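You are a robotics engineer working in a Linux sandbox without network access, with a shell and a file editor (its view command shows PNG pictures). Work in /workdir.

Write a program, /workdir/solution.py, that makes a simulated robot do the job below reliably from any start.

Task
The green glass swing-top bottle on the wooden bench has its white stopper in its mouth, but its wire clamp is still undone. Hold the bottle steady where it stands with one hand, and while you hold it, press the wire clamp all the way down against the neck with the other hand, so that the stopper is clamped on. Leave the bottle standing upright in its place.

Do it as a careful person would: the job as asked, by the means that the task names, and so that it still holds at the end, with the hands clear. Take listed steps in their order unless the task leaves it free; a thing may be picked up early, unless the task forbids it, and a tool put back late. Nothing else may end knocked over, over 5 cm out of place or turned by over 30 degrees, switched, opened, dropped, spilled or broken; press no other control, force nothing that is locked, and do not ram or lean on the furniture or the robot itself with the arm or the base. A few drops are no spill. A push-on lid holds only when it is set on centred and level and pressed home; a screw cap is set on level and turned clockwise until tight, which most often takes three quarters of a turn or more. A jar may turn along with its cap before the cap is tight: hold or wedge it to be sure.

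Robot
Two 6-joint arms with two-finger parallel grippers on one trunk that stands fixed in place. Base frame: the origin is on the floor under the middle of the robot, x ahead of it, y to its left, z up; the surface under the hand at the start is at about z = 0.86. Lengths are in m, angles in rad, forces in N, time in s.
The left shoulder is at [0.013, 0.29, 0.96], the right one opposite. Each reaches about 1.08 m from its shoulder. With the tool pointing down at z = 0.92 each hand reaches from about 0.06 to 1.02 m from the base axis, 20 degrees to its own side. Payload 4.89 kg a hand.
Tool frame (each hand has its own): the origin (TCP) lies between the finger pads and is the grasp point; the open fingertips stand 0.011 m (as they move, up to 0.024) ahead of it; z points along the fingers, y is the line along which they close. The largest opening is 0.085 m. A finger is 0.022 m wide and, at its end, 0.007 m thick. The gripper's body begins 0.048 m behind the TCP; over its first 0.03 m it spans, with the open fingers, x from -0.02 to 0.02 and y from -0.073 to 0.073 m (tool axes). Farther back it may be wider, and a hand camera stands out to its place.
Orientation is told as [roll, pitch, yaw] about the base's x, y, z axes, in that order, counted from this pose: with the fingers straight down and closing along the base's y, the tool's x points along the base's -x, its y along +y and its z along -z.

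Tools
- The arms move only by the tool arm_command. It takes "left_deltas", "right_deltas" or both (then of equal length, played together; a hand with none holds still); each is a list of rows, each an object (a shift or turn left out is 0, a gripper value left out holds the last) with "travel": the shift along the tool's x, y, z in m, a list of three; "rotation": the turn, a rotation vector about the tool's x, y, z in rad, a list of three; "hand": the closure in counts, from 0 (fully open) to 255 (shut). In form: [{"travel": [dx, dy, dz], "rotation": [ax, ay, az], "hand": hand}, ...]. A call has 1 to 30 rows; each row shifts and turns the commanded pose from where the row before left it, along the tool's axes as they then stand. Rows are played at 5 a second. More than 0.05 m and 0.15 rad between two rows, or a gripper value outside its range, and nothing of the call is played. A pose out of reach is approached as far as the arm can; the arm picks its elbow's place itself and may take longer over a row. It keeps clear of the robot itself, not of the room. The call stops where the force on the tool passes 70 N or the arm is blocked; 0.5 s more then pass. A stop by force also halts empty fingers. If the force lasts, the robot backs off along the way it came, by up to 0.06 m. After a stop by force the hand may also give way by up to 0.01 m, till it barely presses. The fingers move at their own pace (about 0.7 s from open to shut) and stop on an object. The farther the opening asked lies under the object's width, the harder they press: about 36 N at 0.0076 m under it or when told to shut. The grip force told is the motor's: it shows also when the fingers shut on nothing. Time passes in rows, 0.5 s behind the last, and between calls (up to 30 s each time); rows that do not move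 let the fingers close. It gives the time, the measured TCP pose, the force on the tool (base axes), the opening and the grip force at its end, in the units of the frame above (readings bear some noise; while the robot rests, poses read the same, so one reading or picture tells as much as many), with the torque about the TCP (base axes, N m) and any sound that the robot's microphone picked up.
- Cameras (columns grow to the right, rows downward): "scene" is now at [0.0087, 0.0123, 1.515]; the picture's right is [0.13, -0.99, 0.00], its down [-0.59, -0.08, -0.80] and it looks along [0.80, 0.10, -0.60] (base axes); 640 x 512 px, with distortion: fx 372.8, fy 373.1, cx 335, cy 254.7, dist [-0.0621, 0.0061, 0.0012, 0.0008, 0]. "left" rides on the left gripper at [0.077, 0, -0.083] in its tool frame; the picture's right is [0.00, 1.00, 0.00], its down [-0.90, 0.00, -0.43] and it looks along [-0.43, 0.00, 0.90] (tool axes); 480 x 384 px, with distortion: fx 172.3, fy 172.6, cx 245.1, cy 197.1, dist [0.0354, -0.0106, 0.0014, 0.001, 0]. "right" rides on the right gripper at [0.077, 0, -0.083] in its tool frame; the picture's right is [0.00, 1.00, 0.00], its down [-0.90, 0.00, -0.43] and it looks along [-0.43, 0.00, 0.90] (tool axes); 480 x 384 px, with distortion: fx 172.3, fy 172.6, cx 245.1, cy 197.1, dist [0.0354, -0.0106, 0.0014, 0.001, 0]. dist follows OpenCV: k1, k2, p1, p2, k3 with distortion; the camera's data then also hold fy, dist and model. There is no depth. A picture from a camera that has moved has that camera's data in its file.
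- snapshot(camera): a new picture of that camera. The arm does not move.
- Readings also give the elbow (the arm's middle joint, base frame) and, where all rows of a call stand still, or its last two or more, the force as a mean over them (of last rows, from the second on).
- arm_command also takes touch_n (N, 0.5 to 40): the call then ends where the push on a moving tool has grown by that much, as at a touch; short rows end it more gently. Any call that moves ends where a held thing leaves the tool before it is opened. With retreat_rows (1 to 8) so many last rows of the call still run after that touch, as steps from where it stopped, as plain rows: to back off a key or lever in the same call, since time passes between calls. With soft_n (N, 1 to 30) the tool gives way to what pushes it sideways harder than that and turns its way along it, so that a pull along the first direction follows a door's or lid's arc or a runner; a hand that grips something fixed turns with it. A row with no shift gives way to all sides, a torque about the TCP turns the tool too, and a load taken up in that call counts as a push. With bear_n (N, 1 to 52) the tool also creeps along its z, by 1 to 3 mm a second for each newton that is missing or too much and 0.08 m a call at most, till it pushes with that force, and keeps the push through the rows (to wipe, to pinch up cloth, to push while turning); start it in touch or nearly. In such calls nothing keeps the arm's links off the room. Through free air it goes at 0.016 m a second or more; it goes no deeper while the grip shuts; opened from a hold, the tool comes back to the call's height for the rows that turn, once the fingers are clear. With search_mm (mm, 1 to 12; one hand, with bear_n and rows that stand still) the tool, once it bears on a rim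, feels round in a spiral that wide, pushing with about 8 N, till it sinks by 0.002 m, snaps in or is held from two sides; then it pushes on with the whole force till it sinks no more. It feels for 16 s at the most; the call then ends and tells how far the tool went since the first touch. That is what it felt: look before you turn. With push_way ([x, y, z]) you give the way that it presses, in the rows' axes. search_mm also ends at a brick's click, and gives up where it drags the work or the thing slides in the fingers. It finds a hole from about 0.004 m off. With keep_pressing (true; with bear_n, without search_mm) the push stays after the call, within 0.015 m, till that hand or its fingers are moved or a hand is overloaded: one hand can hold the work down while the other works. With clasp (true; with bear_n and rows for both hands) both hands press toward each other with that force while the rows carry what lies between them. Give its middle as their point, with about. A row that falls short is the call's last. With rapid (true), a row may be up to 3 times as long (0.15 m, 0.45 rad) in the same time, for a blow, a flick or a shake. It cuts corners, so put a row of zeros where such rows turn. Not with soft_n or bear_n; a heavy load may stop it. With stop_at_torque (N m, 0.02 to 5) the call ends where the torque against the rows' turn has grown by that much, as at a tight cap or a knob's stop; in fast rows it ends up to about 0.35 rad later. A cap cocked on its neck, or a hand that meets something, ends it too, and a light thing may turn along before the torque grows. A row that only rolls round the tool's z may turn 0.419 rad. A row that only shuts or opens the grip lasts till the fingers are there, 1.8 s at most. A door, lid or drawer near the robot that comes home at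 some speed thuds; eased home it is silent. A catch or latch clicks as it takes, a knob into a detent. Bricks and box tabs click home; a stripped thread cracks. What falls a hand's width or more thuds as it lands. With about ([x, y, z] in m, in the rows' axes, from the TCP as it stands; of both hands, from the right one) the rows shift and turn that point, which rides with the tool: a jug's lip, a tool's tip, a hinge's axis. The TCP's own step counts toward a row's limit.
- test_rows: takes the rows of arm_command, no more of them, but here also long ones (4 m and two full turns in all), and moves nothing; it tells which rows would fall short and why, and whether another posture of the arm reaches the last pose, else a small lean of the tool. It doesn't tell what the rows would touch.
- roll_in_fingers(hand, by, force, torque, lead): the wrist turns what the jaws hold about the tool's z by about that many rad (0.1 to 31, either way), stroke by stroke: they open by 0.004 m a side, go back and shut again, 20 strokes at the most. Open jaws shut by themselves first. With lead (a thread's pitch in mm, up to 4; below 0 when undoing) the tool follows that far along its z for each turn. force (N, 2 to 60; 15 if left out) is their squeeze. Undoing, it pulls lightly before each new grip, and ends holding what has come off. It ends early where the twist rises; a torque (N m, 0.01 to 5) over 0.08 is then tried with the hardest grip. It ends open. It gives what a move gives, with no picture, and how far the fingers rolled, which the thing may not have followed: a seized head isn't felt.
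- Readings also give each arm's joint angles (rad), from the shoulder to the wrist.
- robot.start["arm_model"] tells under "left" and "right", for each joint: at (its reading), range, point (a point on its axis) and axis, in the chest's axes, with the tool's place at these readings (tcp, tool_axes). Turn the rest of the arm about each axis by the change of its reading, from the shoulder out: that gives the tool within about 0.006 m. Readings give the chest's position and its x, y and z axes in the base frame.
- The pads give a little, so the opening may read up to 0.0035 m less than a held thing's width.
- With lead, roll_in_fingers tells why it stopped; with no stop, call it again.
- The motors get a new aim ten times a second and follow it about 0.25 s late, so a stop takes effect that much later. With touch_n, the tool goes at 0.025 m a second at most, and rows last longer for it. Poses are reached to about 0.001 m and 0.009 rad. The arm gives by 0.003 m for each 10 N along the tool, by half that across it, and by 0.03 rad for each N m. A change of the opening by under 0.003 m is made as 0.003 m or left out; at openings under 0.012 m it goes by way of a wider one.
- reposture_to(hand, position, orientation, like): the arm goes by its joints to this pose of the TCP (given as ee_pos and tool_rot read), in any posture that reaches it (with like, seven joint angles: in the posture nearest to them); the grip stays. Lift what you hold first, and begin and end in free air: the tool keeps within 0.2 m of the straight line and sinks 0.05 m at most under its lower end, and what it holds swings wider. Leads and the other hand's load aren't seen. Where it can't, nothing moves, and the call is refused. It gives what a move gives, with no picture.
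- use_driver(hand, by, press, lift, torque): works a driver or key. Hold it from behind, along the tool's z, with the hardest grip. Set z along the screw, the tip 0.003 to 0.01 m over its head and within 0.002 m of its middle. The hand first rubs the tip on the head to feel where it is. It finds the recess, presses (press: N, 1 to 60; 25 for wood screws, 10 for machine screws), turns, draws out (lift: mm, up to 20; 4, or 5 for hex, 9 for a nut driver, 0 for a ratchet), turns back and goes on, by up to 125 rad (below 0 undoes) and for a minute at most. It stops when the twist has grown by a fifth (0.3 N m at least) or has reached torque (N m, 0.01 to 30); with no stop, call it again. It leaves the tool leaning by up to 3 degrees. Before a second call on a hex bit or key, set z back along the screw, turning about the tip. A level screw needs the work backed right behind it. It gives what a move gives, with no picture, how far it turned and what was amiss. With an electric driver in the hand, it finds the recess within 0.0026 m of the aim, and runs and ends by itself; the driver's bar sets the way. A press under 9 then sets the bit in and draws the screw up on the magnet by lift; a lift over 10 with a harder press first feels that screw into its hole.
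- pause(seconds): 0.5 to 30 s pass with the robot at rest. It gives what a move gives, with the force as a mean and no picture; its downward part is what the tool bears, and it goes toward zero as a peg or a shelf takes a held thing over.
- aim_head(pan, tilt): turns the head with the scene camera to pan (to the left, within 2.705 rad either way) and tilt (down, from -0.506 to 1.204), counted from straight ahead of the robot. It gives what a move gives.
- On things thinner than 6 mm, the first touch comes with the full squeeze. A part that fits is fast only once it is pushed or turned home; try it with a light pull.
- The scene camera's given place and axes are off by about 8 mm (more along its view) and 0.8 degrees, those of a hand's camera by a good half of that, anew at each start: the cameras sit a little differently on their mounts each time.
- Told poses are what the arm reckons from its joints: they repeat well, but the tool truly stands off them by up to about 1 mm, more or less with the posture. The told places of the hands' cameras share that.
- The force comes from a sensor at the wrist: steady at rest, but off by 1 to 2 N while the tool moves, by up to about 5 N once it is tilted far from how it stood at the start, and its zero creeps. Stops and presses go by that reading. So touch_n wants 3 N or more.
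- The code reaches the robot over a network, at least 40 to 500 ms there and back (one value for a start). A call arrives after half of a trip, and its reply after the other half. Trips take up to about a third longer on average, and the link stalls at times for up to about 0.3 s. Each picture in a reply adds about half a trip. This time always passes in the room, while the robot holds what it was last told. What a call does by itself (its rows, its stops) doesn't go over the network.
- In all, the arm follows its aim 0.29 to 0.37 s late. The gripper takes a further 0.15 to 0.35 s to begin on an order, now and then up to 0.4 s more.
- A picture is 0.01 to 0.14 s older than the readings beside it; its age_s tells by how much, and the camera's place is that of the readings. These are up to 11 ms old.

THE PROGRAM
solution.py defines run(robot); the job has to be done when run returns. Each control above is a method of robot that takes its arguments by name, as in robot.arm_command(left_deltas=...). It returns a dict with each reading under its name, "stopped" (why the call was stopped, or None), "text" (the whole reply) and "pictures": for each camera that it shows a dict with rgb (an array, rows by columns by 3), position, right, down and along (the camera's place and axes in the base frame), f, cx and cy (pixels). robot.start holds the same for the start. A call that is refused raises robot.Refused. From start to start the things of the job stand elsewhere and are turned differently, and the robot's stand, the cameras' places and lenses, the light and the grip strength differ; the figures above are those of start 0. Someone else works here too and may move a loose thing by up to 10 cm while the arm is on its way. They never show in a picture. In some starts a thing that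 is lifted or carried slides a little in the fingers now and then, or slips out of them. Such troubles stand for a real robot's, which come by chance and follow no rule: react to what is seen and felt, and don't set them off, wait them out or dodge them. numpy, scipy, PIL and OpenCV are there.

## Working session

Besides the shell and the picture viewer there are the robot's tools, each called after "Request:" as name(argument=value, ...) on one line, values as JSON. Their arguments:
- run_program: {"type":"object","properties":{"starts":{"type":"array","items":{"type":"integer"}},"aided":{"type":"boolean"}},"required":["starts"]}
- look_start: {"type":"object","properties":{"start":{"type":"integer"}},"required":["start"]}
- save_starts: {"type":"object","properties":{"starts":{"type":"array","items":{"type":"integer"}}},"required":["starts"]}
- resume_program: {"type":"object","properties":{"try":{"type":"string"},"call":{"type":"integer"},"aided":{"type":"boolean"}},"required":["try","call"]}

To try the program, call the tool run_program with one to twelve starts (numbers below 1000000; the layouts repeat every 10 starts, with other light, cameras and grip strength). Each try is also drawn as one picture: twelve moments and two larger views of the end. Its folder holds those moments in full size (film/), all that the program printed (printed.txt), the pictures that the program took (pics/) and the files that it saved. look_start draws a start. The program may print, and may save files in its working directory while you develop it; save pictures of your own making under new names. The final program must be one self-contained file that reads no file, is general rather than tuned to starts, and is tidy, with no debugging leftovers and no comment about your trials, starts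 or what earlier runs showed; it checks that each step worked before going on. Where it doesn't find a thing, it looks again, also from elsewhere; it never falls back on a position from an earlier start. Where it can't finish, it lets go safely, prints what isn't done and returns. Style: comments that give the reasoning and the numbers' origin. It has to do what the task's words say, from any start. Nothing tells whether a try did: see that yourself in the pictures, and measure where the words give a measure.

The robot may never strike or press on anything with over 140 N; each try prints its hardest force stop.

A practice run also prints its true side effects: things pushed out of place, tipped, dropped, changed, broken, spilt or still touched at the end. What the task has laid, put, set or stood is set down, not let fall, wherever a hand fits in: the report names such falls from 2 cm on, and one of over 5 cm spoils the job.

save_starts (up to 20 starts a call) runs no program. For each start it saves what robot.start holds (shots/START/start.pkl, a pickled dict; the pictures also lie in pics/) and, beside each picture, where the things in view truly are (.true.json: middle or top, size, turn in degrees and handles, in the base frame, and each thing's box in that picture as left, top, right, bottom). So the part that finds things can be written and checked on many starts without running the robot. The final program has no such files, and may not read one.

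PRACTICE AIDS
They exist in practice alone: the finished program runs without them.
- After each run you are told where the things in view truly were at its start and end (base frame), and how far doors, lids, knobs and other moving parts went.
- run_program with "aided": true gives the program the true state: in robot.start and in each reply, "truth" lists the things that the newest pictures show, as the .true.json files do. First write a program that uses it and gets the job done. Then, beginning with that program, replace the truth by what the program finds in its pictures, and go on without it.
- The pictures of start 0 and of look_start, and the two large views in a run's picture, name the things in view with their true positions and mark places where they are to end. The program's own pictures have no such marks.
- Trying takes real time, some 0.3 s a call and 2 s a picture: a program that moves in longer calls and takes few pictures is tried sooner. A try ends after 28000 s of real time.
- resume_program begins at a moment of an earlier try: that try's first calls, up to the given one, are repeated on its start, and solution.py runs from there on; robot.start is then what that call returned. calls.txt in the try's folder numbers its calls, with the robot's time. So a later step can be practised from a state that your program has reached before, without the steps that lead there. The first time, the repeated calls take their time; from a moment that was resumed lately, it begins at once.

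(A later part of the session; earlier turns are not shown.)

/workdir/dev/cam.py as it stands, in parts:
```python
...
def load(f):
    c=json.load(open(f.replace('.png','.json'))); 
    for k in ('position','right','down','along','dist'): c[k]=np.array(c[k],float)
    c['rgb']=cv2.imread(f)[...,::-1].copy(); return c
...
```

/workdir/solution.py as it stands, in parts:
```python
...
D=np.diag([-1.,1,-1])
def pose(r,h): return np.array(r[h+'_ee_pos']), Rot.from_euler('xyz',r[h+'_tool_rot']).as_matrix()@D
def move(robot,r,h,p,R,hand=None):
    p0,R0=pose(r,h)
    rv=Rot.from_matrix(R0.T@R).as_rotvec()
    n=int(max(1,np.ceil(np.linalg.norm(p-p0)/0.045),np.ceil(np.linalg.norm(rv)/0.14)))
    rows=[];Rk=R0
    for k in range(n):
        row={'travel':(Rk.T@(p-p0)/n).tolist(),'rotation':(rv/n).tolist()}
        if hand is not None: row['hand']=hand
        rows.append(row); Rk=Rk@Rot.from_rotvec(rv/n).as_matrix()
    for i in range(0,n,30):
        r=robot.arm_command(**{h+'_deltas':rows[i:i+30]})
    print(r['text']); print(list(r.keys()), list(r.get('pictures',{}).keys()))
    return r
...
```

View /workdir/view/a.png

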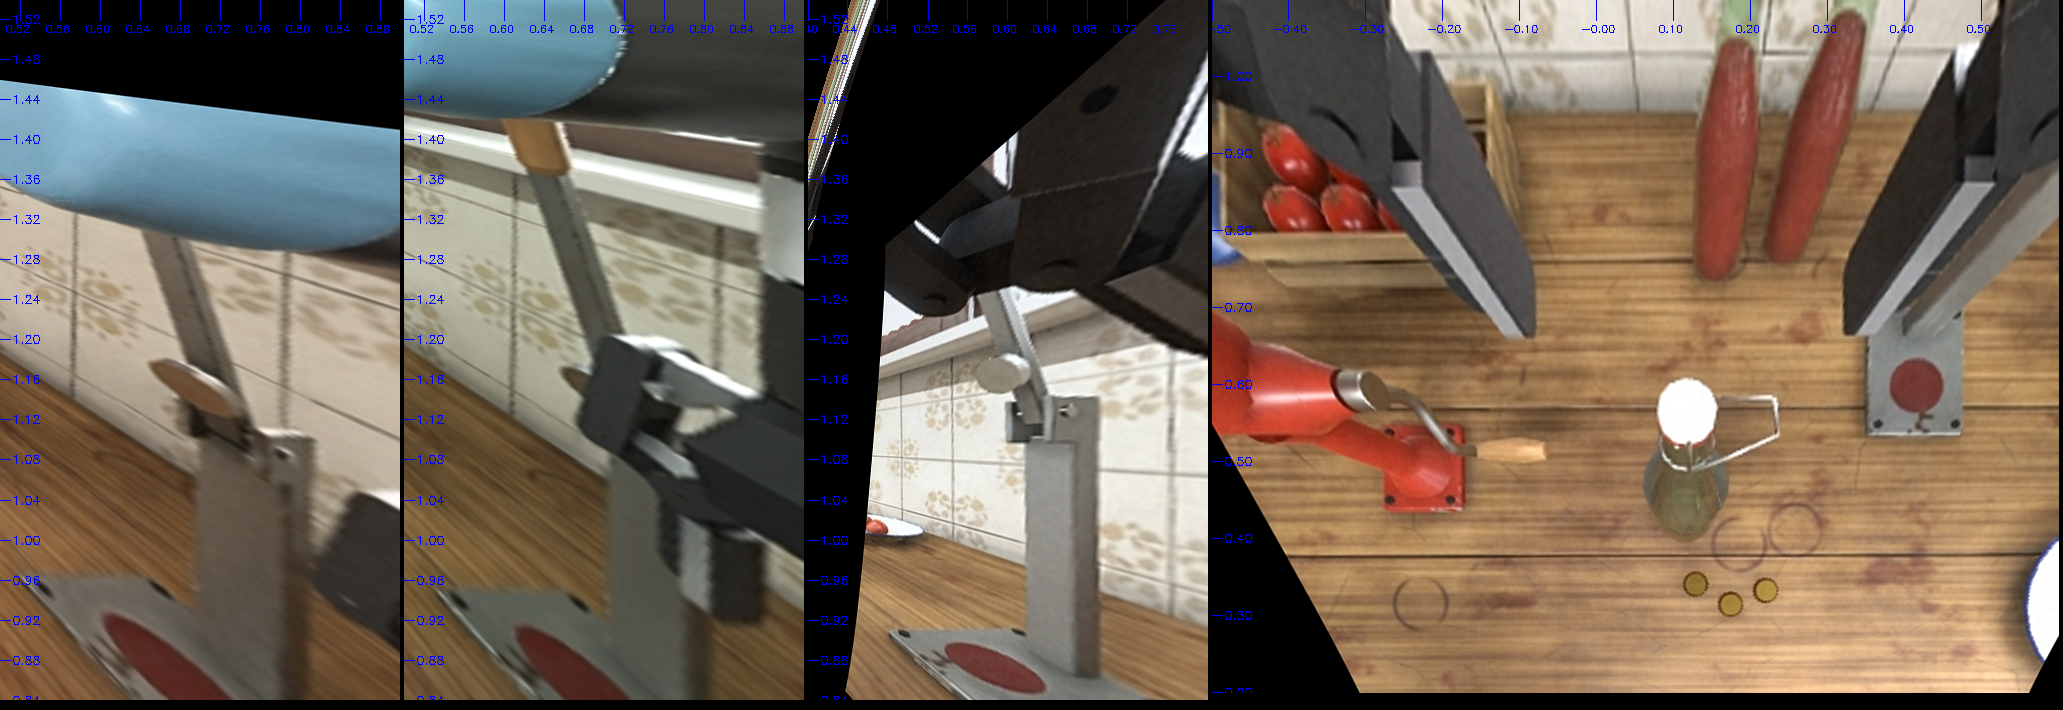

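View /workdir/view/b.png

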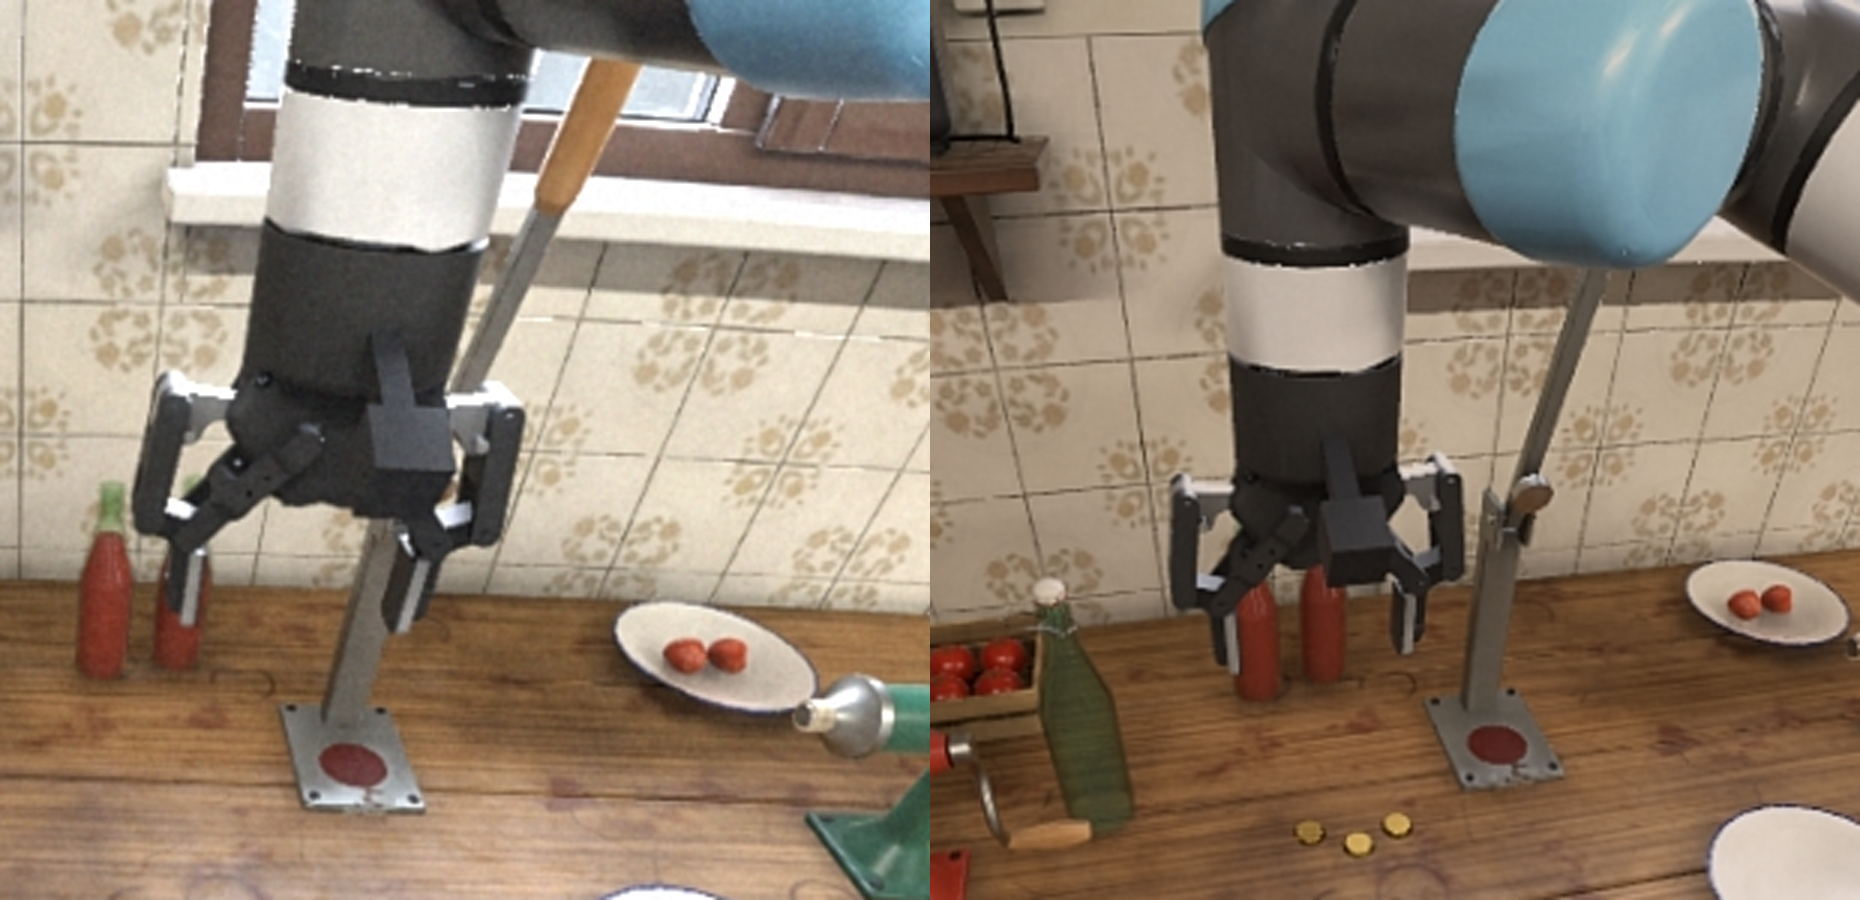

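```bash
cd /workdir; mkdir -p src; cat > src/10_head.py <<'EOF'
"""Clamp the stopper of the green swing-top bottle.

One hand takes the bottle round its body, where it stands.  The other, with its
fingers shut, follows the wire clamp's crossbar down its arc till it lies against
the neck.  Which hand does what, and from which side, is chosen from where the
bottle stands, where its clamp points and what stands round it.

Lengths are in m, forces in N, angles in rad; places are in the robot's base frame.
"""
import cv2
import numpy as np
from scipy.optimize import minimize
from scipy.spatial.transform import Rotation

rad = np.radians
UP = np.array([0.0, 0.0, 1.0])
HANDS = ("left", "right")
BENCH_Z = 0.86                      # given with the task

# The bottle, measured in close pictures; heights count from the bench.
# Its outline as (height, radius): body, shoulder, neck.
GLASS = np.array([(0.0, 0.036), (0.145, 0.036), (0.215, 0.015), (0.26, 0.0145)])
# The white stopper is a dome over a red washer.
STOPPER = np.array([(0.263, 0.0135), (0.271, 0.0132), (0.277, 0.008), (0.279, 0.0)])
PIVOT_H = 0.232                     # the wire ring in which the clamp is hinged
# One side of the undone clamp as (outward, sideways, above the hinge): hinge, knee, end.
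# A crossbar joins the two ends.
CLAMP = np.array([(0.0, 0.0165, 0.0), (0.019, 0.0145, 0.017), (0.045, 0.009, 0.024)])
SWING = rad(80)                     # from undone to lying against the neck

# The gripper, from the robot's description.
OPEN, SHUT = 0, 255
HALF_OPEN = 0.0425
TIP_SHUT = 0.024                    # shut fingertips stand this far ahead of the TCP


class Unfinished(Exception):
    """The job cannot be carried on; the text tells why."""


def other(hand):
    return HANDS[hand == "left"]


def heading(azimuth):
    """The level unit vector(s) toward an azimuth."""
    return np.stack([np.cos(azimuth), np.sin(azimuth), np.zeros_like(azimuth)], -1)


def hand_axes(azimuth, tilt, lean=0.0):
    """Tool axes (columns) of a hand whose wrist stands out toward `azimuth`, `tilt`
    from the vertical and leaning sideways by `lean`.  The camera is on the outer side."""
    return Rotation.from_euler("ZXY", [azimuth, lean, tilt]).as_matrix() @ np.diag([1.0, -1, -1])


def clamp_wire(foot, azimuth, swing=0.0):
    """The clamp's six corners, hinge to hinge, when it has swung down by `swing`."""
    out, side, up = np.vstack([CLAMP, CLAMP[::-1] * [1, -1, 1]]).T
    out, up = (out * np.cos(swing) + up * np.sin(swing), up * np.cos(swing) - out * np.sin(swing))
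    return (foot + np.outer(out, heading(azimuth)) + np.outer(side, heading(azimuth + np.pi / 2))
            + np.outer(PIVOT_H + up, UP))
EOF
cat > src/30_arm.py <<'EOF'


# ----------------------------------------------------------------------------------
# The arms and the room round them
# ----------------------------------------------------------------------------------

class Arm:
    """Closed-form kinematics of one arm, in the posture family that it starts in
    (elbow up, wrist not flipped).  The left arm is the mirror image of the right."""

    # Lengths worked out from robot.start["arm_model"] with all joints at zero.
    UPPER, FORE, WRIST, TOOL = 0.425, 0.392, 0.100, 0.242
    SIDE_UPPER, SIDE_FORE, SIDE_WRIST = 0.138, 0.007, 0.134     # offsets from the turning axis
    REAL = [0, 1, 3, 4, 5, 6]                                   # joint 2 is a dummy

    def __init__(self, hand, start):
        model = start["arm_model"][hand]
        self.mirror = np.array([1.0, -1.0 if hand == "left" else 1.0, 1.0])
        self.base = np.add(start["chest position"], model["point"][0])
        # Stay 0.15 rad inside the joints' stops, and away from the stretched elbow
        # and the straight wrist, where the arm cannot follow small steps.
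        self.low, self.high = (np.array(model["range"])[self.REAL] + [0.15, -0.15]).T
        self.low[2], self.low[4], self.high[4] = 0.3, 0.35, np.pi - 0.35

    def solve(self, p, axes):
        """Joint angles for the TCP at p (..., 3) with these tool axes; nan if out of reach."""
        x, z = axes[..., 0] * self.mirror, axes[..., 2] * self.mirror
        wrist = (p - self.base) * self.mirror - self.TOOL * z
        with np.errstate(invalid="ignore"):
            pan = (np.arctan2(wrist[..., 1], wrist[..., 0])
                   - np.arcsin(self.SIDE_WRIST / np.hypot(wrist[..., 0], wrist[..., 1])))
            ahead, across = heading(pan), heading(pan + np.pi / 2)
            link = np.cross(z, across)
            link /= np.linalg.norm(link, axis=-1, keepdims=True)
            end = wrist - self.WRIST * link
            a, b = (end * ahead).sum(-1), end[..., 2]
            elbow = np.arccos((a * a + b * b - self.UPPER ** 2 - self.FORE ** 2)
                              / (2 * self.UPPER * self.FORE))
            lift = np.arctan2(a, b) - np.arctan2(self.FORE * np.sin(elbow),
                                                 self.UPPER + self.FORE * np.cos(elbow))
            pitch = np.arctan2(-link[..., 2], (link * ahead).sum(-1))
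            roll = np.arctan2(-(x * np.cross(z, link)).sum(-1), -(x * link).sum(-1))
            q = np.stack([pan, lift, elbow, lift + elbow - pitch,
                          np.arccos((z * across).sum(-1)), roll], -1)
            return np.where(((q > self.low) & (q < self.high)).all(-1, keepdims=True), q, np.nan)

    def skeleton(self, q):
        """The ends of the links from shoulder to TCP (..., 7, 3) and the tool axes."""
        pan, lift, elbow, bend, swivel, roll = np.moveaxis(q[..., None], -2, 0)
        ahead, across = heading(pan[..., 0]), heading(pan[..., 0] + np.pi / 2)
        upper = self.UPPER * (np.sin(lift) * ahead + np.cos(lift) * UP)
        fore = upper + self.FORE * (np.sin(lift + elbow) * ahead + np.cos(lift + elbow) * UP)
        link = np.cos(lift + elbow - bend) * ahead - np.sin(lift + elbow - bend) * UP
        z = np.cos(swivel) * across + np.sin(swivel) * np.cross(across, link)
        x = -np.cos(roll) * link - np.sin(roll) * np.cross(z, link)
        wrist = fore + self.SIDE_WRIST * across + self.WRIST * link
        ends = np.stack([self.SIDE_UPPER * across, upper + self.SIDE_UPPER * across,
                         upper + self.SIDE_FORE * across, fore + self.SIDE_FORE * across,
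                         fore + self.SIDE_WRIST * across, wrist, wrist + self.TOOL * z], -2)
        x, z = x * self.mirror, z * self.mirror
        return self.base + ends * self.mirror, np.stack([x, np.cross(z, x), z], -1)

    def pose(self, q):
        ends, axes = self.skeleton(q)
        return ends[..., -1, :], axes

    def balls(self, q, shut=False):
        """Balls that cover the arm, its gripper and its camera: centres (..., n, 3), radii."""
        ends, axes = self.skeleton(q)
        centres, radii = [], []
        # Link, the stretch of it to cover (the joints' caps stand out), balls, radius.
        for link, first, last, count, radius in (
                (0, 0.4, 1.0, 4, 0.062), (1, 0.5, 1.0, 2, 0.062), (2, 0.12, 0.88, 7, 0.047),
                (3, -0.15, 1.0, 4, 0.047), (4, -0.2, 1.0, 4, 0.047), (5, -0.08, 0.5, 5, 0.044)):
            t = np.linspace(first, last, count)[:, None]
            centres.append(ends[..., [link], :] * (1 - t) + ends[..., [link + 1], :] * t)
            radii += [radius] * count
        # In tool axes: one side's linkage and finger, then the palm and the camera.
        side = ([(0, 0.042, -0.09, 0.026), (0, 0.025, -0.05, 0.024), (0, 0.008, -0.015, 0.016),
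                 (0, 0, 0.012, 0.013)] if shut else
                [(0, 0.052, -0.095, 0.024), (0, 0.055, -0.06, 0.024), (0, 0.05, -0.03, 0.018),
                 (0, 0.046, 0.0, 0.013)])
        hand = np.vstack([side, np.multiply(side, [1, -1, 1, 1]),
                          [(0, 0, -0.095, 0.036), (0.055, 0, -0.115, 0.02), (0.084, 0, -0.097, 0.026)]])
        centres.append(ends[..., [-1], :] + hand[:, :3] @ np.swapaxes(axes, -1, -2))
        return np.concatenate(centres, -2), np.concatenate([radii, hand[:, 3]])


# What stands about, as rods with round ends: (from, to, radius).  Measured in pictures
# from the foot of the tomato mill and from the capper's red pad, which the program
# finds anew each time; both are screwed to the bench.
MILL_RODS = [
    ((0, 0, 0.0), (0, 0, 0.0), 0.07), ((0, 0, 0), (0, 0, 0.25), 0.04),          # foot, column
    ((0, 0, 0.265), (0, 0, 0.265), 0.075),                                      # hopper
    ((0, -0.04, 0.177), (0, 0.19, 0.177), 0.038),                               # barrel
    ((0, -0.095, 0.18), (0, -0.095, 0.065), 0.022),                             # crank
    ((0, -0.1, 0.065), (0, -0.165, 0.065), 0.015),                              # its handle
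    ((0.3, -0.03, 0.0), (0.3, 0.25, 0.0), 0.11),                                # crate, funnel
    ((0.26, -0.354, 0), (0.26, -0.354, 0.2), 0.033),                            # sauce bottles
    ((0.28, -0.439, 0), (0.28, -0.439, 0.2), 0.033),
    ((0.4, -0.05, 0.5), (0.4, 0.5, 0.5), 0.12),                                 # shelf
    ((0.43, -0.4, 0.36), (0.43, -1.0, 0.36), 0.05)]                             # window sill
CAPPER_RODS = [
    ((0.08, 0, 0), (0.08, 0, 0.27), 0.03), ((0.08, 0, 0.27), (0.02, 0, 0.3), 0.03),     # column, head
    ((0.08, 0, 0.264), (-0.06, 0, 0.645), 0.02)]                                        # lever
WALL_BEHIND_MILL = 0.46
HEAD_ROD = ((-0.06, 0, 0.9), (-0.06, 0, 1.52), 0.1)     # the robot's own neck and head


class Room:
    """Tells how much air there is between an arm and everything else."""

    def __init__(self, mill, capper):
        self.wall = mill[0] + WALL_BEHIND_MILL
        self.rods = [HEAD_ROD] + [(foot + a, foot + b, r)
                                  for foot, rods in ((mill, MILL_RODS), (capper, CAPPER_RODS))
                                  for a, b, r in rods]

    def air(self, balls, bottle=None):
        """The least gap of each set of balls; minus infinity for a pose out of reach."""
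        centres, radii = balls
        rods = list(self.rods)
        if bottle is not None:      # the glass, and all that the clamp can sweep
            top = bottle + (PIVOT_H + 0.01) * UP
            rods += [(bottle, top, GLASS[0, 1]), (top, top, 0.05)]
        gap = np.minimum(centres[..., 2] - BENCH_Z, self.wall - centres[..., 0])
        for a, b, radius in rods:
            way, offset = np.subtract(b, a), centres - a
            t = np.clip(offset @ way / max(way @ way, 1e-9), 0, 1)
            gap = np.minimum(gap, np.linalg.norm(offset - t[..., None] * way, axis=-1) - radius)
        return np.nan_to_num((gap - radii).min(-1), nan=-np.inf)


def air_between(first, second):
    """The least gap between two arms' balls; their leading axes broadcast."""
    (a, ra), (b, rb) = first, second
    square = ((a * a).sum(-1)[..., :, None] + (b * b).sum(-1)[..., None, :]
              - 2 * a @ np.swapaxes(b, -1, -2))
    gap = np.sqrt(np.maximum(square, 0)) - ra[:, None] - rb
    return np.nan_to_num(gap.min((-1, -2)), nan=-np.inf)


# ----------------------------------------------------------------------------------
# Choosing how to hold and how to press
# ----------------------------------------------------------------------------------

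# The pads (22 mm wide) take the body just under its shoulder: as near to the clamp
# as the glass is straight.
GRIP_H = 0.12
GRIP_SHORT = 0.003      # the pads move this far forward as they close on the body
STAND_OFF = 0.13        # the holding hand waits this far back and takes a look
HOVER = 0.035           # the pressing fingertips wait this far over the crossbar


def hold_point(foot, axes, back=0.0):
    """The holding hand's TCP, `back` along its fingers from the grip."""
    return foot + GRIP_H * UP - (GRIP_SHORT + back) * axes[:, 2]


def press_point(foot, azimuth, axes, swing, back=0.0):
    """The pressing hand's TCP with its tips `back` from the crossbar at that swing.
    The tips' end is 22 mm long; the bar is met 3 mm inside its middle, which leaves
    room between the tips and the bottle's shoulder at the bottom of the arc."""
    bar = clamp_wire(foot, azimuth, swing)[2:4].mean(0)
    outward = axes[:, 0] * np.sign(axes[:, 0] @ heading(azimuth))
    return bar + 0.003 * outward - (TIP_SHUT + back) * axes[:, 2]


def hold_options(arm, room, foot):
    """Ways to hold: (tool axes, the arm's balls along its way in, air, dislike)."""
    ways = [(azimuth, tilt) for azimuth in rad(np.arange(70, 291, 7.5)) for tilt in rad([62, 70])]
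    axes = np.array([hand_axes(*way) for way in ways])
    points = np.array([[hold_point(foot, a, back) for back in np.linspace(0, STAND_OFF, 5)]
                       for a in axes])
    balls = arm.balls(arm.solve(points, axes[:, None]))
    dislike = np.array([0.002 * abs(azimuth - np.pi) + 0.02 * abs(tilt - rad(70))
                        for azimuth, tilt in ways])
    return axes, balls, room.air(balls).min(1), dislike


def press_options(arm, room, foot, azimuth):
    """Ways to press, in the same form.  The bar moves outward at first and inward at
    last, so fingers tilted by about 20 degrees push well over the whole arc, and the
    gripper's body passes the stopper.  Leaning sideways is only a way out of a crowd."""
    ways = [(tilt, lean) for tilt in rad([12, 20, 28]) for lean in rad([-24, -12, 0, 12, 24])]
    axes = np.array([hand_axes(azimuth, *way) for way in ways])
    points = np.array([[press_point(foot, azimuth, a, swing, back) for swing, back in
                        ((0, HOVER), (0, 0), (SWING / 2, 0), (SWING, 0))] for a in axes])
    balls = arm.balls(arm.solve(points, axes[:, None]), shut=True)
    dislike = np.array([0.03 * abs(tilt - rad(20)) + 0.04 * abs(lean) for tilt, lean in ways])
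    return axes, balls, room.air(balls).min(1), dislike


def choose_stance(arms, room, foot, azimuth):
    """(holding hand, its axes, the pressing hand's axes, the least air) with most room.
    More than 5 cm of air counts for nothing, so that the dislikes then decide."""
    best = (-np.inf, None)
    for holder in HANDS:
        h_axes, h_balls, h_air, h_dislike = hold_options(arms[holder], room, foot)
        p_axes, p_balls, p_air, p_dislike = press_options(arms[other(holder)], room, foot, azimuth)
        for i in np.flatnonzero(h_air > 0):
            between = air_between((h_balls[0][i, 0], h_balls[1]), p_balls).min(1)
            airs = np.stack([np.full_like(p_air, h_air[i]), p_air, between])
            score = (np.minimum(airs, 0.05).min(0) + 0.1 * np.minimum(airs, 0.08).sum(0)
                     - h_dislike[i] - p_dislike)
            j = score.argmax()
            if score[j] > best[0]:
                best = (score[j], (holder, h_axes[i], p_axes[j], airs[:, j].min()))
    return best[1]
EOF
cat > dev/plan_test.py <<'EOF'
import pickle,json,time
exec(open('src/10_head.py').read()); exec(open('src/30_arm.py').read())
np.set_printoptions(precision=3,suppress=True)
def euler(R):
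    return np.degrees(Rotation.from_matrix(R@np.diag([1.,-1,-1])).as_euler('ZXY'))
def truth(st):
    T={o['name']:o for o in json.load(open(f'shots/{st}/pics/000_scene.true.json'))['things']}
    return T
if __name__=='__main__':
  for st in range(10):
    s=pickle.load(open(f'shots/{st}/start.pkl','rb')); T=truth(st)
    arms={h:Arm(h,s) for h in HANDS}
    for h in HANDS:
        q=np.array(s[h+'_joint angles'])[Arm.REAL]; p,R=arms[h].pose(q)
        assert np.abs(p-s[h+'_ee_pos']).max()<.003,(p,s[h+'_ee_pos'])
        assert np.abs(arms[h].solve(p,R)-q).max()<1e-6
    pv=T['tomato mill crank']['pivot']; mill=np.array([pv[0],pv[1]+.07,.86]); pv=T['bottle capper lever']['pivot']; cap=np.array([pv[0]-.08,pv[1],.86])
    b=T['swing-top bottle']; foot=np.array(b['centre'][:2]+[.86]); az=rad(b['yaw']+90)
    room=Room(mill,cap); t=time.time()
    holder,ha,pa,air=choose_stance(arms,room,foot,az)
    print(st,foot[:2],round(np.degrees(az)%360),holder,euler(ha),euler(pa),round(air,3),round(time.time()-t,2))
    row=[]
    for a in range(0,360,20):
        r=choose_stance(arms,room,foot,rad(a)); row.append('--' if r is None else f'{r[0][0]}{r[3]*1000:.0f}')
    print('    ',' '.join(row))
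EOF
python3 dev/plan_test.py
```

```text
0 [ 0.663 -0.019] 294 right [160.   0.  70.] [-66.  24.  12.] 0.049 0.08
     -- r67 r59 r49 r49 l49 l48 r49 r47 r41 r37 r43 r47 r49 r49 l34 l-17 l-39
1 [ 0.747 -0.007] 175 left [-147.5    0.    70. ] [175.   0.  20.] 0.033 0.07
     -- r33 r31 r49 r47 r45 r44 l38 l37 r31 r34 r39 r44 r47 l-1 l-41 l-39 l-57
2 [0.517 0.034] 235 left [107.5   0.   70. ] [-125.    0.   20.] 0.049 0.09
     l49 r67 r63 l48 l49 l49 r49 r49 r49 r44 l48 l49 l49 l49 l49 l49 l49 l49
3 [ 0.682 -0.01 ] 140 right [-125.    0.   70.] [140.   0.  12.] 0.048 0.05
     -- r58 r56 r49 r49 r44 l45 r48 r48 r41 r37 r37 r40 r45 r48 l15 l-5 l15
4 [ 0.663 -0.07 ] 204 right [152.5   0.   70. ] [-156.    0.   20.] 0.037 0.08
     -- r39 r51 r49 r49 l47 r49 r49 r47 r41 r37 r43 l40 r49 r49 l45 l-14 l-35
5 [0.703 0.101] 154 right [-117.5    0.    70. ] [154.   0.  12.] 0.048 0.05
     -- r64 r67 r49 r49 r49 r31 r49 r46 r39 r35 r37 r38 r44 r48 r48 l-44 l-29
6 [0.529 0.125] 239 left [-177.5    0.    70. ] [-121.    0.   20.] 0.038 0.09
     r56 r46 r38 r-9 l-18 l33 l46 r45 r43 r39 r37 l34 l38 l41 l45 l49 l49 l49
7 [0.756 0.104] 216 right [-110.    0.   70.] [-144.    0.   20.] 0.031 0.05
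     -- r50 r62 r46 r49 r28 r-9 l39 r46 r43 r37 r30 r32 r37 r43 r44 l7 --
8 [ 0.479 -0.062] 275 left [122.5  -0.   62. ] [-85.   0.  20.] 0.066 0.09
     r62 r67 r67 r62 r49 r49 r49 r49 r49 r48 l46 l47 l52 l60 l67 r49 l54 r62
9 [0.677 0.089] 120 right [-102.5    0.    70. ] [120.   0.  12.] -0.048 0.05
     -- r41 r41 r29 r37 r7 r-48 r15 r40 r41 r38 r33 r26 r28 r34 l34 l34 l34
```

```bash
cd /workdir; python3 - <<'EOF'
s=open('src/10_head.py').read()
a=s.index('def hand_axes'); b=s.index('def clamp_wire')
s=s[:a]+'''def hand_axes(azimuth, tilt, lean=0.0, spin=0.0):
    """Tool axes (columns) of a hand whose wrist stands out toward `azimuth`, `tilt` from
    the vertical and leaning sideways by `lean`.  Its camera is on the outer side, unless
    `spin` turns it round the fingers."""
    turn = Rotation.from_euler("ZXY", [azimuth, lean, tilt]) * Rotation.from_euler("Z", spin)
    return turn.as_matrix() @ np.diag([1.0, -1.0, -1.0])


'''+s[b:]
open('src/10_head.py','w').write(s)

s=open('src/30_arm.py').read()
a=s.index('        side = ([(0, 0.042'); b=s.index('        hand = np.vstack')
s=s[:a]+'''        side = ([(0, 0.046, -0.068, 0.021), (0, 0.02, -0.034, 0.021), (0, 0, -0.008, 0.016),
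                 (0, 0, 0.012, 0.013)] if shut else
                [(0, 0.054, -0.085, 0.021), (0, 0.056, -0.047, 0.023), (0, 0.048, -0.018, 0.015),
                 (0, 0.046, 0.001, 0.013)])
'''+s[b:]
a=s.index('# What stands about'); b=s.index('def air_between')
s=s[:a]+'''# What stands about, measured in pictures from the foot of the tomato mill and from the
# capper's red pad.  Both are screwed to the bench, and the program finds them anew each
# time.  Rods are (from, to, radius); posts stand upright: (x, y, radius, bottom, top).
MILL_RODS = [
    ((0, -0.04, 0.177), (0, 0.19, 0.177), 0.038),               # barrel
    ((0, -0.095, 0.18), (0, -0.095, 0.065), 0.022),             # crank
    ((0, -0.1, 0.065), (0, -0.165, 0.065), 0.015),              # its handle
    ((0.3, -0.03, 0), (0.3, 0.25, 0), 0.11),                    # crate and funnel
    ((0.4, -0.05, 0.5), (0.4, 0.5, 0.5), 0.12),                 # shelf
    ((0.43, -0.4, 0.36), (0.43, -1.0, 0.36), 0.05)]             # window sill
MILL_POSTS = [
    (0, 0, 0.075, 0, 0.015), (0, 0, 0.042, 0, 0.25), (0, 0, 0.072, 0.25, 0.285),   # foot to hopper
    (0.26, -0.354, 0.033, 0, 0.23), (0.28, -0.439, 0.033, 0, 0.23)]                # sauce bottles
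CAPPER_RODS = [
    ((0.08, 0, 0), (0.08, 0, 0.27), 0.03), ((0.08, 0, 0.27), (0.02, 0, 0.3), 0.03),    # column, head
    ((0.08, 0, 0.264), (-0.06, 0, 0.645), 0.02)]                                       # lever
WALL_BEHIND_MILL = 0.46
HEAD_ROD = ((-0.06, 0, 0.9), (-0.06, 0, 1.52), 0.1)             # the robot's own neck and head


def gap_to_rod(points, a, b, radius):
    way, offset = np.subtract(b, a), points - a
    t = np.clip(offset @ way / (way @ way), 0, 1)
    return np.linalg.norm(offset - t[..., None] * way, axis=-1) - radius


def gap_to_post(points, foot, radius, bottom, top):
    offset = points - foot
    beside = np.hypot(offset[..., 0], offset[..., 1]) - radius
    beyond = np.maximum(offset[..., 2] - top, bottom - offset[..., 2])
    return np.where((beside > 0) & (beyond > 0), np.hypot(beside, beyond), np.maximum(beside, beyond))


class Room:
    """Tells how much air there is between an arm and everything else."""

    def __init__(self, mill, capper):
        self.wall = mill[0] + WALL_BEHIND_MILL
        self.rods = [HEAD_ROD] + [(foot + a, foot + b, radius)
                                  for foot, rods in ((mill, MILL_RODS), (capper, CAPPER_RODS))
                                  for a, b, radius in rods]
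        self.posts = [(mill + (x, y, 0), *size) for x, y, *size in MILL_POSTS]

    def air(self, balls, bottle=None):
        """The least gap of each set of balls; minus infinity for a pose out of reach."""
        centres, radii = balls
        posts = list(self.posts)
        if bottle is not None:      # the glass, the stopper, and all that the clamp can sweep
            posts += [(bottle, GLASS[0, 1], 0, PIVOT_H), (bottle, 0.016, 0, STOPPER[-1, 0]),
                      (bottle, 0.05, 0.19, 0.258)]
        gaps = ([centres[..., 2] - BENCH_Z, self.wall - centres[..., 0]]
                + [gap_to_rod(centres, *rod) for rod in self.rods]
                + [gap_to_post(centres, *post) for post in posts])
        return np.nan_to_num((np.min(gaps, 0) - radii).min(-1), nan=-np.inf)


'''+s[b:]
a=s.index('def press_point'); b=s.index('def hold_options')
s=s[:a]+'''def press_point(foot, azimuth, axes, swing, back=0.0):
    """The pressing hand's TCP with its tips `back` from the crossbar at that swing.
    The tips' end is 22 mm long; the bar is met 3 mm inside its middle, which leaves
    room between the tips and the bottle's shoulder at the bottom of the arc."""
    bar = clamp_wire(foot, azimuth, swing)[2:4].mean(0)
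    outward = np.cross(axes[:, 2], heading(azimuth + np.pi / 2))
    return bar + 0.003 * outward - (TIP_SHUT + back) * axes[:, 2]


'''+s[b:]
a=s.index('def press_options'); b=s.index('def choose_stance')
s=s[:a]+'''def press_options(arm, room, foot, azimuth):
    """Ways to press, in the same form.  The bar moves outward at first and inward at
    last, so fingers tilted by about 20 degrees push well over the whole arc, and the
    gripper's body passes the stopper.  Leaning or spinning is a way out of a crowd."""
    ways = [(tilt, lean, spin) for tilt in rad([12, 20, 28]) for lean in rad([-24, -12, 0, 12, 24])
            for spin in rad([-155, -25, 0, 25, 155, 180])]
    axes = np.array([hand_axes(azimuth, *way) for way in ways])
    points = np.array([[press_point(foot, azimuth, a, swing, back) for swing, back in
                        ((0, HOVER), (0, 0), (SWING / 2, 0), (SWING, 0))] for a in axes])
    centres, radii = balls = arm.balls(arm.solve(points, axes[:, None]), shut=True)
    # The stopper's place is known to a millimetre or two, so 8 mm of air are enough there.
    to_stopper = (gap_to_post(centres, foot, 0.016, 0, STOPPER[-1, 0]) - radii)[..., radii > 0.016]
    air = np.where(to_stopper.min((1, 2)) > 0.008, room.air(balls).min(1), -np.inf)
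    dislike = np.array([0.03 * abs(tilt - rad(20)) + 0.04 * abs(lean) + 0.004 * abs(spin)
                        + 0.01 * abs(np.sin(spin)) for tilt, lean, spin in ways])
    return axes, balls, air, dislike


'''+s[b:]
open('src/30_arm.py','w').write(s)
s=open('dev/plan_test.py').read()
s=s.replace("print(st,foot[:2],round(np.degrees(az)%360),holder,euler(ha),euler(pa)","print(st,foot[:2],round(np.degrees(az)%360),holder,euler(ha),pdesc(az,pa)")
s=s.replace("def truth","def pdesc(az,R):\n    M=Rotation.from_euler('Z',-az).as_matrix()@R@np.diag([1.,-1,-1]); return np.degrees(Rotation.from_matrix(M).as_euler('XYZ')).round()\ndef truth")
open('dev/plan_test.py','w').write(s)
EOF
python3 dev/plan_test.py; python3 -c "
exec(open('/workdir/src/10_head.py').read())
R=hand_axes(0,.3);print(R, np.cross(R[:,2],heading(np.pi/2)))"
```

```text
0 [ 0.663 -0.019] 294 right [167.5  -0.   70. ] [24. 12. -0.] 0.049 0.33
     r67 r67 r67 r49 r49 r49 r49 r49 r46 r40 r38 r41 r46 r49 r49 l34 l-17 l-39
1 [ 0.747 -0.007] 175 right [-147.5    0.    70. ] [ 0. 20. -0.] 0.032 0.32
     -- r37 r47 r49 r47 r45 r42 r38 l37 r31 r34 r38 r41 r47 l-0 l-40 l-39 l-57
2 [0.517 0.034] 235 left [122.5   0.   70. ] [ 0. 20. -0.] 0.049 0.51
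     l49 r67 r64 l49 l49 l49 r49 r49 r49 r44 l47 l49 l49 l49 l49 l49 l49 l49
3 [ 0.682 -0.01 ] 140 right [-110.    0.   70.] [-0. 20.  0.] 0.049 0.32
     l-7 r66 r67 r49 r49 r49 r49 r49 r46 r40 r38 r37 r39 r43 r48 l15 l-5 l15
4 [ 0.663 -0.07 ] 204 right [152.5   0.   70. ] [-0. 20.  0.] 0.038 0.35
     l-6 r67 r67 r49 r49 r49 r49 r49 r46 r40 r38 r41 r47 r49 r49 l45 l-14 l-35
5 [0.703 0.101] 154 right [-117.5    0.    70. ] [ 0. 20.  0.] 0.046 0.36
     r27 r64 r66 r49 r49 r49 r49 r48 r43 r39 r35 r37 r38 r42 r48 r48 l-44 l-29
6 [0.529 0.125] 239 left [-170.    0.   70.] [-0. 20. -0.] 0.038 0.5
     r56 r44 r36 r27 r26 l46 l42 r45 r41 r39 r38 l33 l38 l40 l44 l49 l49 l49
7 [0.756 0.104] 216 right [-110.    0.   70.] [ 0. 20. -0.] 0.031 0.34
     -- r50 r49 r49 r49 r48 r49 r49 r46 r40 r38 r30 r32 r37 r41 r44 l7 --
8 [ 0.479 -0.062] 275 left [122.5  -0.   62. ] [-0. 20.  0.] 0.066 0.49
     r62 r67 r67 r64 r49 r49 r49 r49 r49 r47 l44 l47 l52 l61 l67 r49 l54 r62
9 [0.677 0.089] 120 right [-102.5    0.    70. ] [ -0.  12. 180.] 0.025 0.27
     r35 r41 r41 r35 r35 r37 r25 r39 r37 r41 r38 r33 r26 r28 r34 l34 l34 l34
[[ 0.95533649  0.         -0.29552021]
 [ 0.         -1.          0.        ]
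 [-0.29552021  0.         -0.95533649]] [ 9.55336489e-01 -5.84974887e-17 -2.95520207e-01]
```

```bash
cd /workdir; cat > src/40_move.py <<'EOF'


# ----------------------------------------------------------------------------------
# Moving
# ----------------------------------------------------------------------------------

ROW_SHIFT, ROW_TURN, MOST_ROWS = 0.035, 0.11, 30    # well inside the limits of a row


class Body:
    """The robot with its newest readings, and moves in base coordinates."""

    def __init__(self, robot):
        self.robot, self.now = robot, robot.start
        self.arms = {hand: Arm(hand, robot.start) for hand in HANDS}
        self.shut = dict.fromkeys(HANDS, False)
        self.room = None

    def pose(self, hand):
        turn = Rotation.from_euler("xyz", self.now[hand + "_tool_rot"]).as_matrix()
        return np.array(self.now[hand + "_ee_pos"]), turn @ np.diag([-1.0, 1.0, -1.0])

    def joints(self, hand):
        return np.array(self.now[hand + "_joint angles"])[Arm.REAL]

    def force(self, hand):
        return np.array(self.now[hand + "_force"])

    def rest(self, seconds=0.5):
        self.now = self.robot.pause(seconds=seconds)

    def grip(self, hand, closure):
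        self.now = self.robot.arm_command(**{hand + "_deltas": [{"hand": closure}] * 2})
        self.shut[hand] = self.now[hand + "_width"] < 0.01

    def follow(self, hand, poses, **guards):
        """Go through these poses, a row each.  False if the robot stopped on the way."""
        for first in range(0, len(poses), MOST_ROWS):
            rows, (p, axes) = [], self.pose(hand)
            for next_p, next_axes in poses[first:first + MOST_ROWS]:
                rows.append({"travel": (axes.T @ (next_p - p)).tolist(),
                             "rotation": Rotation.from_matrix(axes.T @ next_axes).as_rotvec().tolist()})
                p, axes = next_p, next_axes
            self.now = self.robot.arm_command(**{hand + "_deltas": rows}, **guards)
            if self.now["stopped"]:
                return False
        return True

    def line(self, hand, p, axes=None, step=ROW_SHIFT, **guards):
        """Go straight to a pose."""
        p0, axes0 = self.pose(hand)
        turn = np.zeros(3) if axes is None else Rotation.from_matrix(axes @ axes0.T).as_rotvec()
        count = int(max(np.linalg.norm(p - p0) / step, np.linalg.norm(turn) / ROW_TURN)) + 1
        return self.follow(hand, [(p0 + t * (p - p0), Rotation.from_rotvec(t * turn).as_matrix() @ axes0)
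                                  for t in np.arange(1, count + 1) / count], **guards)

    def air(self, hand, q, bottle):
        """The air round that arm at these joint angles, the other arm staying as it is."""
        balls = self.arms[hand].balls(q, self.shut[hand])
        rest = other(hand)
        return np.minimum(self.room.air(balls, bottle),
                          air_between(balls, self.arms[rest].balls(self.joints(rest), self.shut[rest])))

    def route(self, hand, goal, bottle):
        """Joint angles of the corners of a free way to the goal, or None.  The direct
        way is tried first, then detours by one or two random postures.  A way should keep
        4 cm of air, or as much as its ends have; one with under 1 cm is no way."""
        arm, here = self.arms[hand], self.joints(hand)
        ends = self.air(hand, np.array([here, goal]), bottle)
        t = np.linspace(0, 1, 15)[:, None]
        rng = np.random.default_rng(0)
        best = (-np.inf, None)
        for corners, count in ((0, 1), (1, 150), (1, 150), (2, 150), (2, 150), (2, 150)):
            share = np.sort(rng.random((count, corners, 1)), 1)
            spread = rng.uniform(0.1, 0.5, (count, 1, 1))
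            via = here + share * (goal - here) + spread * rng.standard_normal((count, corners, 6))
            ways = np.concatenate([np.tile(here, (count, 1, 1)), np.clip(via, arm.low, arm.high),
                                   np.tile(goal, (count, 1, 1))], 1)
            q = (ways[:, :-1, None] * (1 - t) + ways[:, 1:, None] * t).reshape(count, -1, 6)
            # What is asked for grows from each end's own air with the distance from that end.
            wanted = 0.04
            for end, air in zip((here, goal), ends):
                wanted = np.minimum(wanted, air - 0.002 + 0.03 * np.linalg.norm(q - end, axis=-1))
            airs = self.air(hand, q, bottle)
            lack = np.maximum(wanted - airs, 0).max(1)
            length = np.linalg.norm(np.diff(ways, axis=1), axis=-1).sum(1)
            score = np.where((airs > np.minimum(wanted, 0.01)).all(1), -lack - 0.002 * length, -np.inf)
            i = score.argmax()
            if score[i] > best[0]:
                best = (score[i], ways[i])
                if lack[i] < 0.003:
                    break
        return best[1]

    def travel(self, hand, p, axes, bottle):
        """Go to a pose through free air, round the bottle and everything else."""
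        arm = self.arms[hand]
        goal = arm.solve(p, axes)
        way = None if np.isnan(goal).any() else self.route(hand, goal, bottle)
        if way is None:
            raise Unfinished(f"the {hand} hand has no free way to {p.round(2)}")
        fine = np.concatenate([np.linspace(a, b, 200) for a, b in zip(way, way[1:])])
        points, turns = arm.pose(fine)
        turned = Rotation.from_matrix(np.swapaxes(turns[:-1], 1, 2) @ turns[1:]).magnitude()
        rows = np.cumsum(np.maximum(np.linalg.norm(np.diff(points, axis=0), axis=1) / ROW_SHIFT,
                                    turned / ROW_TURN))
        picks = np.searchsorted(rows, np.linspace(0, rows[-1], int(rows[-1]) + 2)[1:-1]) + 1
        self.follow(hand, [(points[i], turns[i]) for i in picks] + [(p, axes)])
        if np.linalg.norm(self.pose(hand)[0] - p) > 0.01:
            raise Unfinished(f"the {hand} hand did not get to {p.round(2)}: {self.now['stopped']}")
EOF
cat > dev/exp1.py <<'EOF'

def things(r):
    T=r['truth']; T=T['things'] if isinstance(T,dict) else T
    return {o['name']:o for o in T}
def run(robot):
    np.set_printoptions(precision=4,suppress=True)
    B=Body(robot); T=things(robot.start)
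    pv=T['tomato mill crank']['pivot']; mill=np.array([pv[0],pv[1]+.07,.86]); cap=mill+[.07,-.604,0]
    b=T['swing-top bottle']; foot=np.array(b['centre'][:2]+[.86]); az=rad(b['yaw']+90)
    B.room=Room(mill,cap)
    holder,ha,pa,air=choose_stance(B.arms,B.room,foot,az); presser=other(holder)
    for h in HANDS:
        B.travel(h,np.array([.33,.33 if h=='left' else -.33,1.3]),hand_axes(np.pi,0),foot)
    B.travel(holder,hold_point(foot,ha,STAND_OFF),ha,foot)
    robot.snapshot(camera=holder); robot.snapshot(camera='scene')
    print('approach',B.line(holder,hold_point(foot,ha,.06),touch_n=4),B.now['stopped'])
    robot.snapshot(camera=holder)
    print('approach',B.line(holder,hold_point(foot,ha),touch_n=4),B.now['stopped'],B.force(holder))
    B.grip(holder,SHUT); print(B.now['text'])
    robot.snapshot(camera=holder)
    B.grip(presser,SHUT); print(B.now['text'])
    B.travel(presser,press_point(foot,az,pa,0,HOVER),pa,foot)
    s=robot.snapshot(camera=presser); print(things(s))
    u=heading(az); v=heading(az+np.pi/2); M=np.array([u,v,UP])
    B.rest(); f0=B.force(presser); h0=B.force(holder)
    for k,(sw,back) in enumerate([(0,.004),(0,.002)]+[(a,0) for a in range(0,96,5)]):
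        p=press_point(foot,az,pa,rad(sw),back)
        B.line(presser,p,pa,step=.01)
        st=B.now['stopped']; txt=[l for l in B.now['text'].split('\n') if 'sound' in l or 'click' in l]
        B.rest()
        s=robot.snapshot(camera=presser) if k%2==0 or sw>60 else None
        t=things(s) if s else {}
        F=M@(B.force(presser)-f0)
        print(sw,back,'err',M@(B.pose(presser)[0]-p),'F',F,'hold',M@(B.force(holder)-h0),st,txt,t.get('bottle wire bail',{}).get('now'),t.get('swing-top bottle',{}).get('centre'),t.get('swing-top bottle',{}).get('tilt'))
        if k==12: robot.snapshot(camera='scene')
        if np.linalg.norm(F)>45: break
    robot.snapshot(camera='scene')
    B.line(presser,B.pose(presser)[0]-.06*pa[:,2],step=.015)
    B.grip(presser,OPEN)
    s=robot.snapshot(camera=presser); print(things(s))
    B.grip(holder,OPEN)
    B.line(holder,hold_point(foot,ha,STAND_OFF),step=.02)
    robot.snapshot(camera=holder); robot.snapshot(camera=presser)
EOF
cat src/10_head.py src/30_arm.py src/40_move.py dev/exp1.py > solution.py
```

```text
(no output)
```

Request:
run_program(starts=[8], aided=true)

```text
start 8: the program ran to its end; ended at 90 s after 82 calls; force stops 0; side effects: none; picture: runs/003_start8/film.png
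truly, at the start (base frame, m): swing-top bottle middle [0.479, -0.062, 0.99], turned -175.0 degrees; bottle wire bail middle [0.481, -0.087, 1.107], turned to 80.0 degrees (shut 0.0, open 80.0); bottle capper lever middle [0.617, -0.35, 1.315], turned to 0.0 degrees (shut 0.0, open 73.0); bottle stopper middle [0.479, -0.062, 1.128], turned to 0.0 degrees (shut 0.0, open 115.0); tomato mill crank middle [0.538, 0.146, 0.962], turned to 0.0 degrees (shut 0.0, open 360.0); crown cap middle [0.382, -0.165, 0.863], turned 169.0 degrees; crown cap middle [0.364, -0.12, 0.863], turned 117.0 degrees; crown cap middle [0.39, -0.075, 0.863], turned 140.0 degrees
truly, at the end (base frame, m): swing-top bottle middle [0.479, -0.062, 0.99], turned -177.0 degrees; bottle wire bail middle [0.48, -0.082, 1.07], turned to -0.0 degrees (shut 0.0, open 80.0); bottle stopper middle [0.479, -0.062, 1.128], turned to 0.1 degrees (shut 0.0, open 115.0); tomato mill crank middle [0.538, 0.146, 0.962], turned to 0.0 degrees (shut 0.0, open 360.0); crown cap middle [0.39, -0.075, 0.863], turned 140.0 degrees; crown cap middle [0.364, -0.12, 0.863], turned 117.0 degrees; crown cap middle [0.382, -0.165, 0.863], turned 169.0 degrees; bottle capper lever middle [0.617, -0.35, 1.315], turned to 0.0 degrees (shut 0.0, open 73.0); open tomato bottle middle [0.798, -0.1, 0.972], turned 90.0 degrees; first bench drawer middle [0.427, 0.215, 0.73], slid to 0.0 (shut 0.0, open 0.328); open tomato bottle middle [0.818, -0.185, 0.972], turned 90.0 degrees
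truly, parts that move: bottle wire bail turns from 0 (shut) to 80 (open) degrees: 80 at the start, -0 to 80 on the way, -0 at the end; bottle capper lever turns from 0 (shut) to 73 (open) degrees: 0 at the start, 0 to 0 on the way, 0 at the end; bottle stopper turns from 0 (shut) to 115 (open) degrees: 0 at the start, 0 to 0.1 on the way, 0.1 at the end; tomato mill crank turns from 0 (shut) to 360 (open) degrees: 0 at the start, 0 to 0 on the way, 0 at the end; first bench drawer slides from 0 (shut) to 328 (open) mm: 0 at the start, 0 to 0 on the way, 0 at the end; second bench drawer slides from 0 (shut) to 328 (open) mm: 0 at the start, 0 to 0 on the way, 0 at the end
 1.4968 3.5   ] hold [-3.5265 -1.2976 -0.4   ] None [] 1.0 [0.479, -0.062, 0.99] 0
85 0 err [0.002  0.0003 0.0039] F [10.084   0.5231 12.1   ] hold [-7.0344 -0.0872  0.3   ] None ['heard: click'] -0.0 [0.479, -0.06, 0.99] 1
90 0 err [ 0.0029 -0.0003  0.0071] F [18.0187 -0.5726 28.4   ] hold [-10.8237   1.3485   2.3   ] None [] -0.0 [0.479, -0.058, 0.991] 1
95 0 err [0.0029 0.0005 0.0099] F [28.8585 -4.0305 50.6   ] hold [-18.1644   3.4964   3.7   ] None [] -0.0 [0.479, -0.056, 0.991] 2
{'swing-top bottle': {'name': 'swing-top bottle', 'centre': [0.479, -0.062, 0.99], 'size': [0.072, 0.072, 0.26], 'yaw': -177.0, 'tilt': 0, 'foot_top_z': [0.86, 1.12]}, 'bottle wire bail': {'name': 'bottle wire bail', 'centre': [0.48, -0.081, 1.07], 'handles': [[0.481, -0.093, 1.052]], 'moves': 'turns', 'axis': [-1.0, -0.05, 0.0], 'pivot': [0.479, -0.062, 1.092], 'now': -0.0, 'shut_open': [0.0, 80.0]}, 'bottle stopper': {'name': 'bottle stopper', 'centre': [0.479, -0.062, 1.128], 'handles': [[0.479, -0.062, 1.129]], 'moves': 'turns', 'axis': [-1.0, -0.05, 0.0], 'pivot': [0.479, -0.062, 1.092], 'now': 0.0, 'shut_open': [0.0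, 115.0]}, 'crown cap': {'name': 'crown cap', 'centre': [0.382, -0.165, 0.863], 'size': [0.03, 0.03, 0.006], 'yaw': 169.0, 'tilt': 0, 'foot_top_z': [0.86, 0.866]}, 'tomato mill crank': {'name': 'tomato mill crank', 'centre': [0.538, 0.146, 0.962], 'handles': [[0.538, 0.123, 0.925]], 'moves': 'turns', 'axis': [0.0, 1.0, 0.0], 'pivot': [0.538, 0.184, 1.04], 'now': 0.0, 'shut_open': [0.0, 360.0]}, 'open tomato bottle': {'name': 'open tomato bottle', 'centre': [0.818, -0.185, 0.972], 'size': [0.059, 0.062, 0.224], 'yaw': 90.0, 'tilt': 0, 'foot_top_z': [0.86, 1.084]}, 'bottle capper lever': {'name': 'bottle capper lever', 'centre': [0.617, -0.35, 1.315], 'handles': [[0.575, -0.35, 1.434]], 'moves': 'turns', 'axis': [0.0, -1.0, 0.0], 'pivot': [0.688, -0.35, 1.124], 'now': 0.0, 'shut_open': [0.0, 73.0]}, 'first bench drawer': {'name': 'first bench drawer', 'centre': [0.427, 0.215, 0.73], 'handles': [[0.238, 0.215, 0.75]], 'moves': 'slides', 'axis': [-1.0, 0.0, 0.0], 'now': 0.0, 'shut_open': [0.0, 0.328]}, 'second bench drawer': {'name': 'second bench drawer', 'centre': [0.427, -0.355, 0.73], 'handles': [[0.238, -0.355, 0.75]], 'moves': 'slides', 'axis': [-1.0, 0.0, 0.0], 'now': 0.0, 'shut_open': [0.0, 0.328]}, 'ripe tomato': {'name': 'ripe tomato', 'centre': [0.825, 0.204, 0.89], 'size': [0.054, 0.054, 0.048], 'yaw': 32.0, 'tilt': 0, 'foot_top_z': [0.866, 0.914]}}
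```

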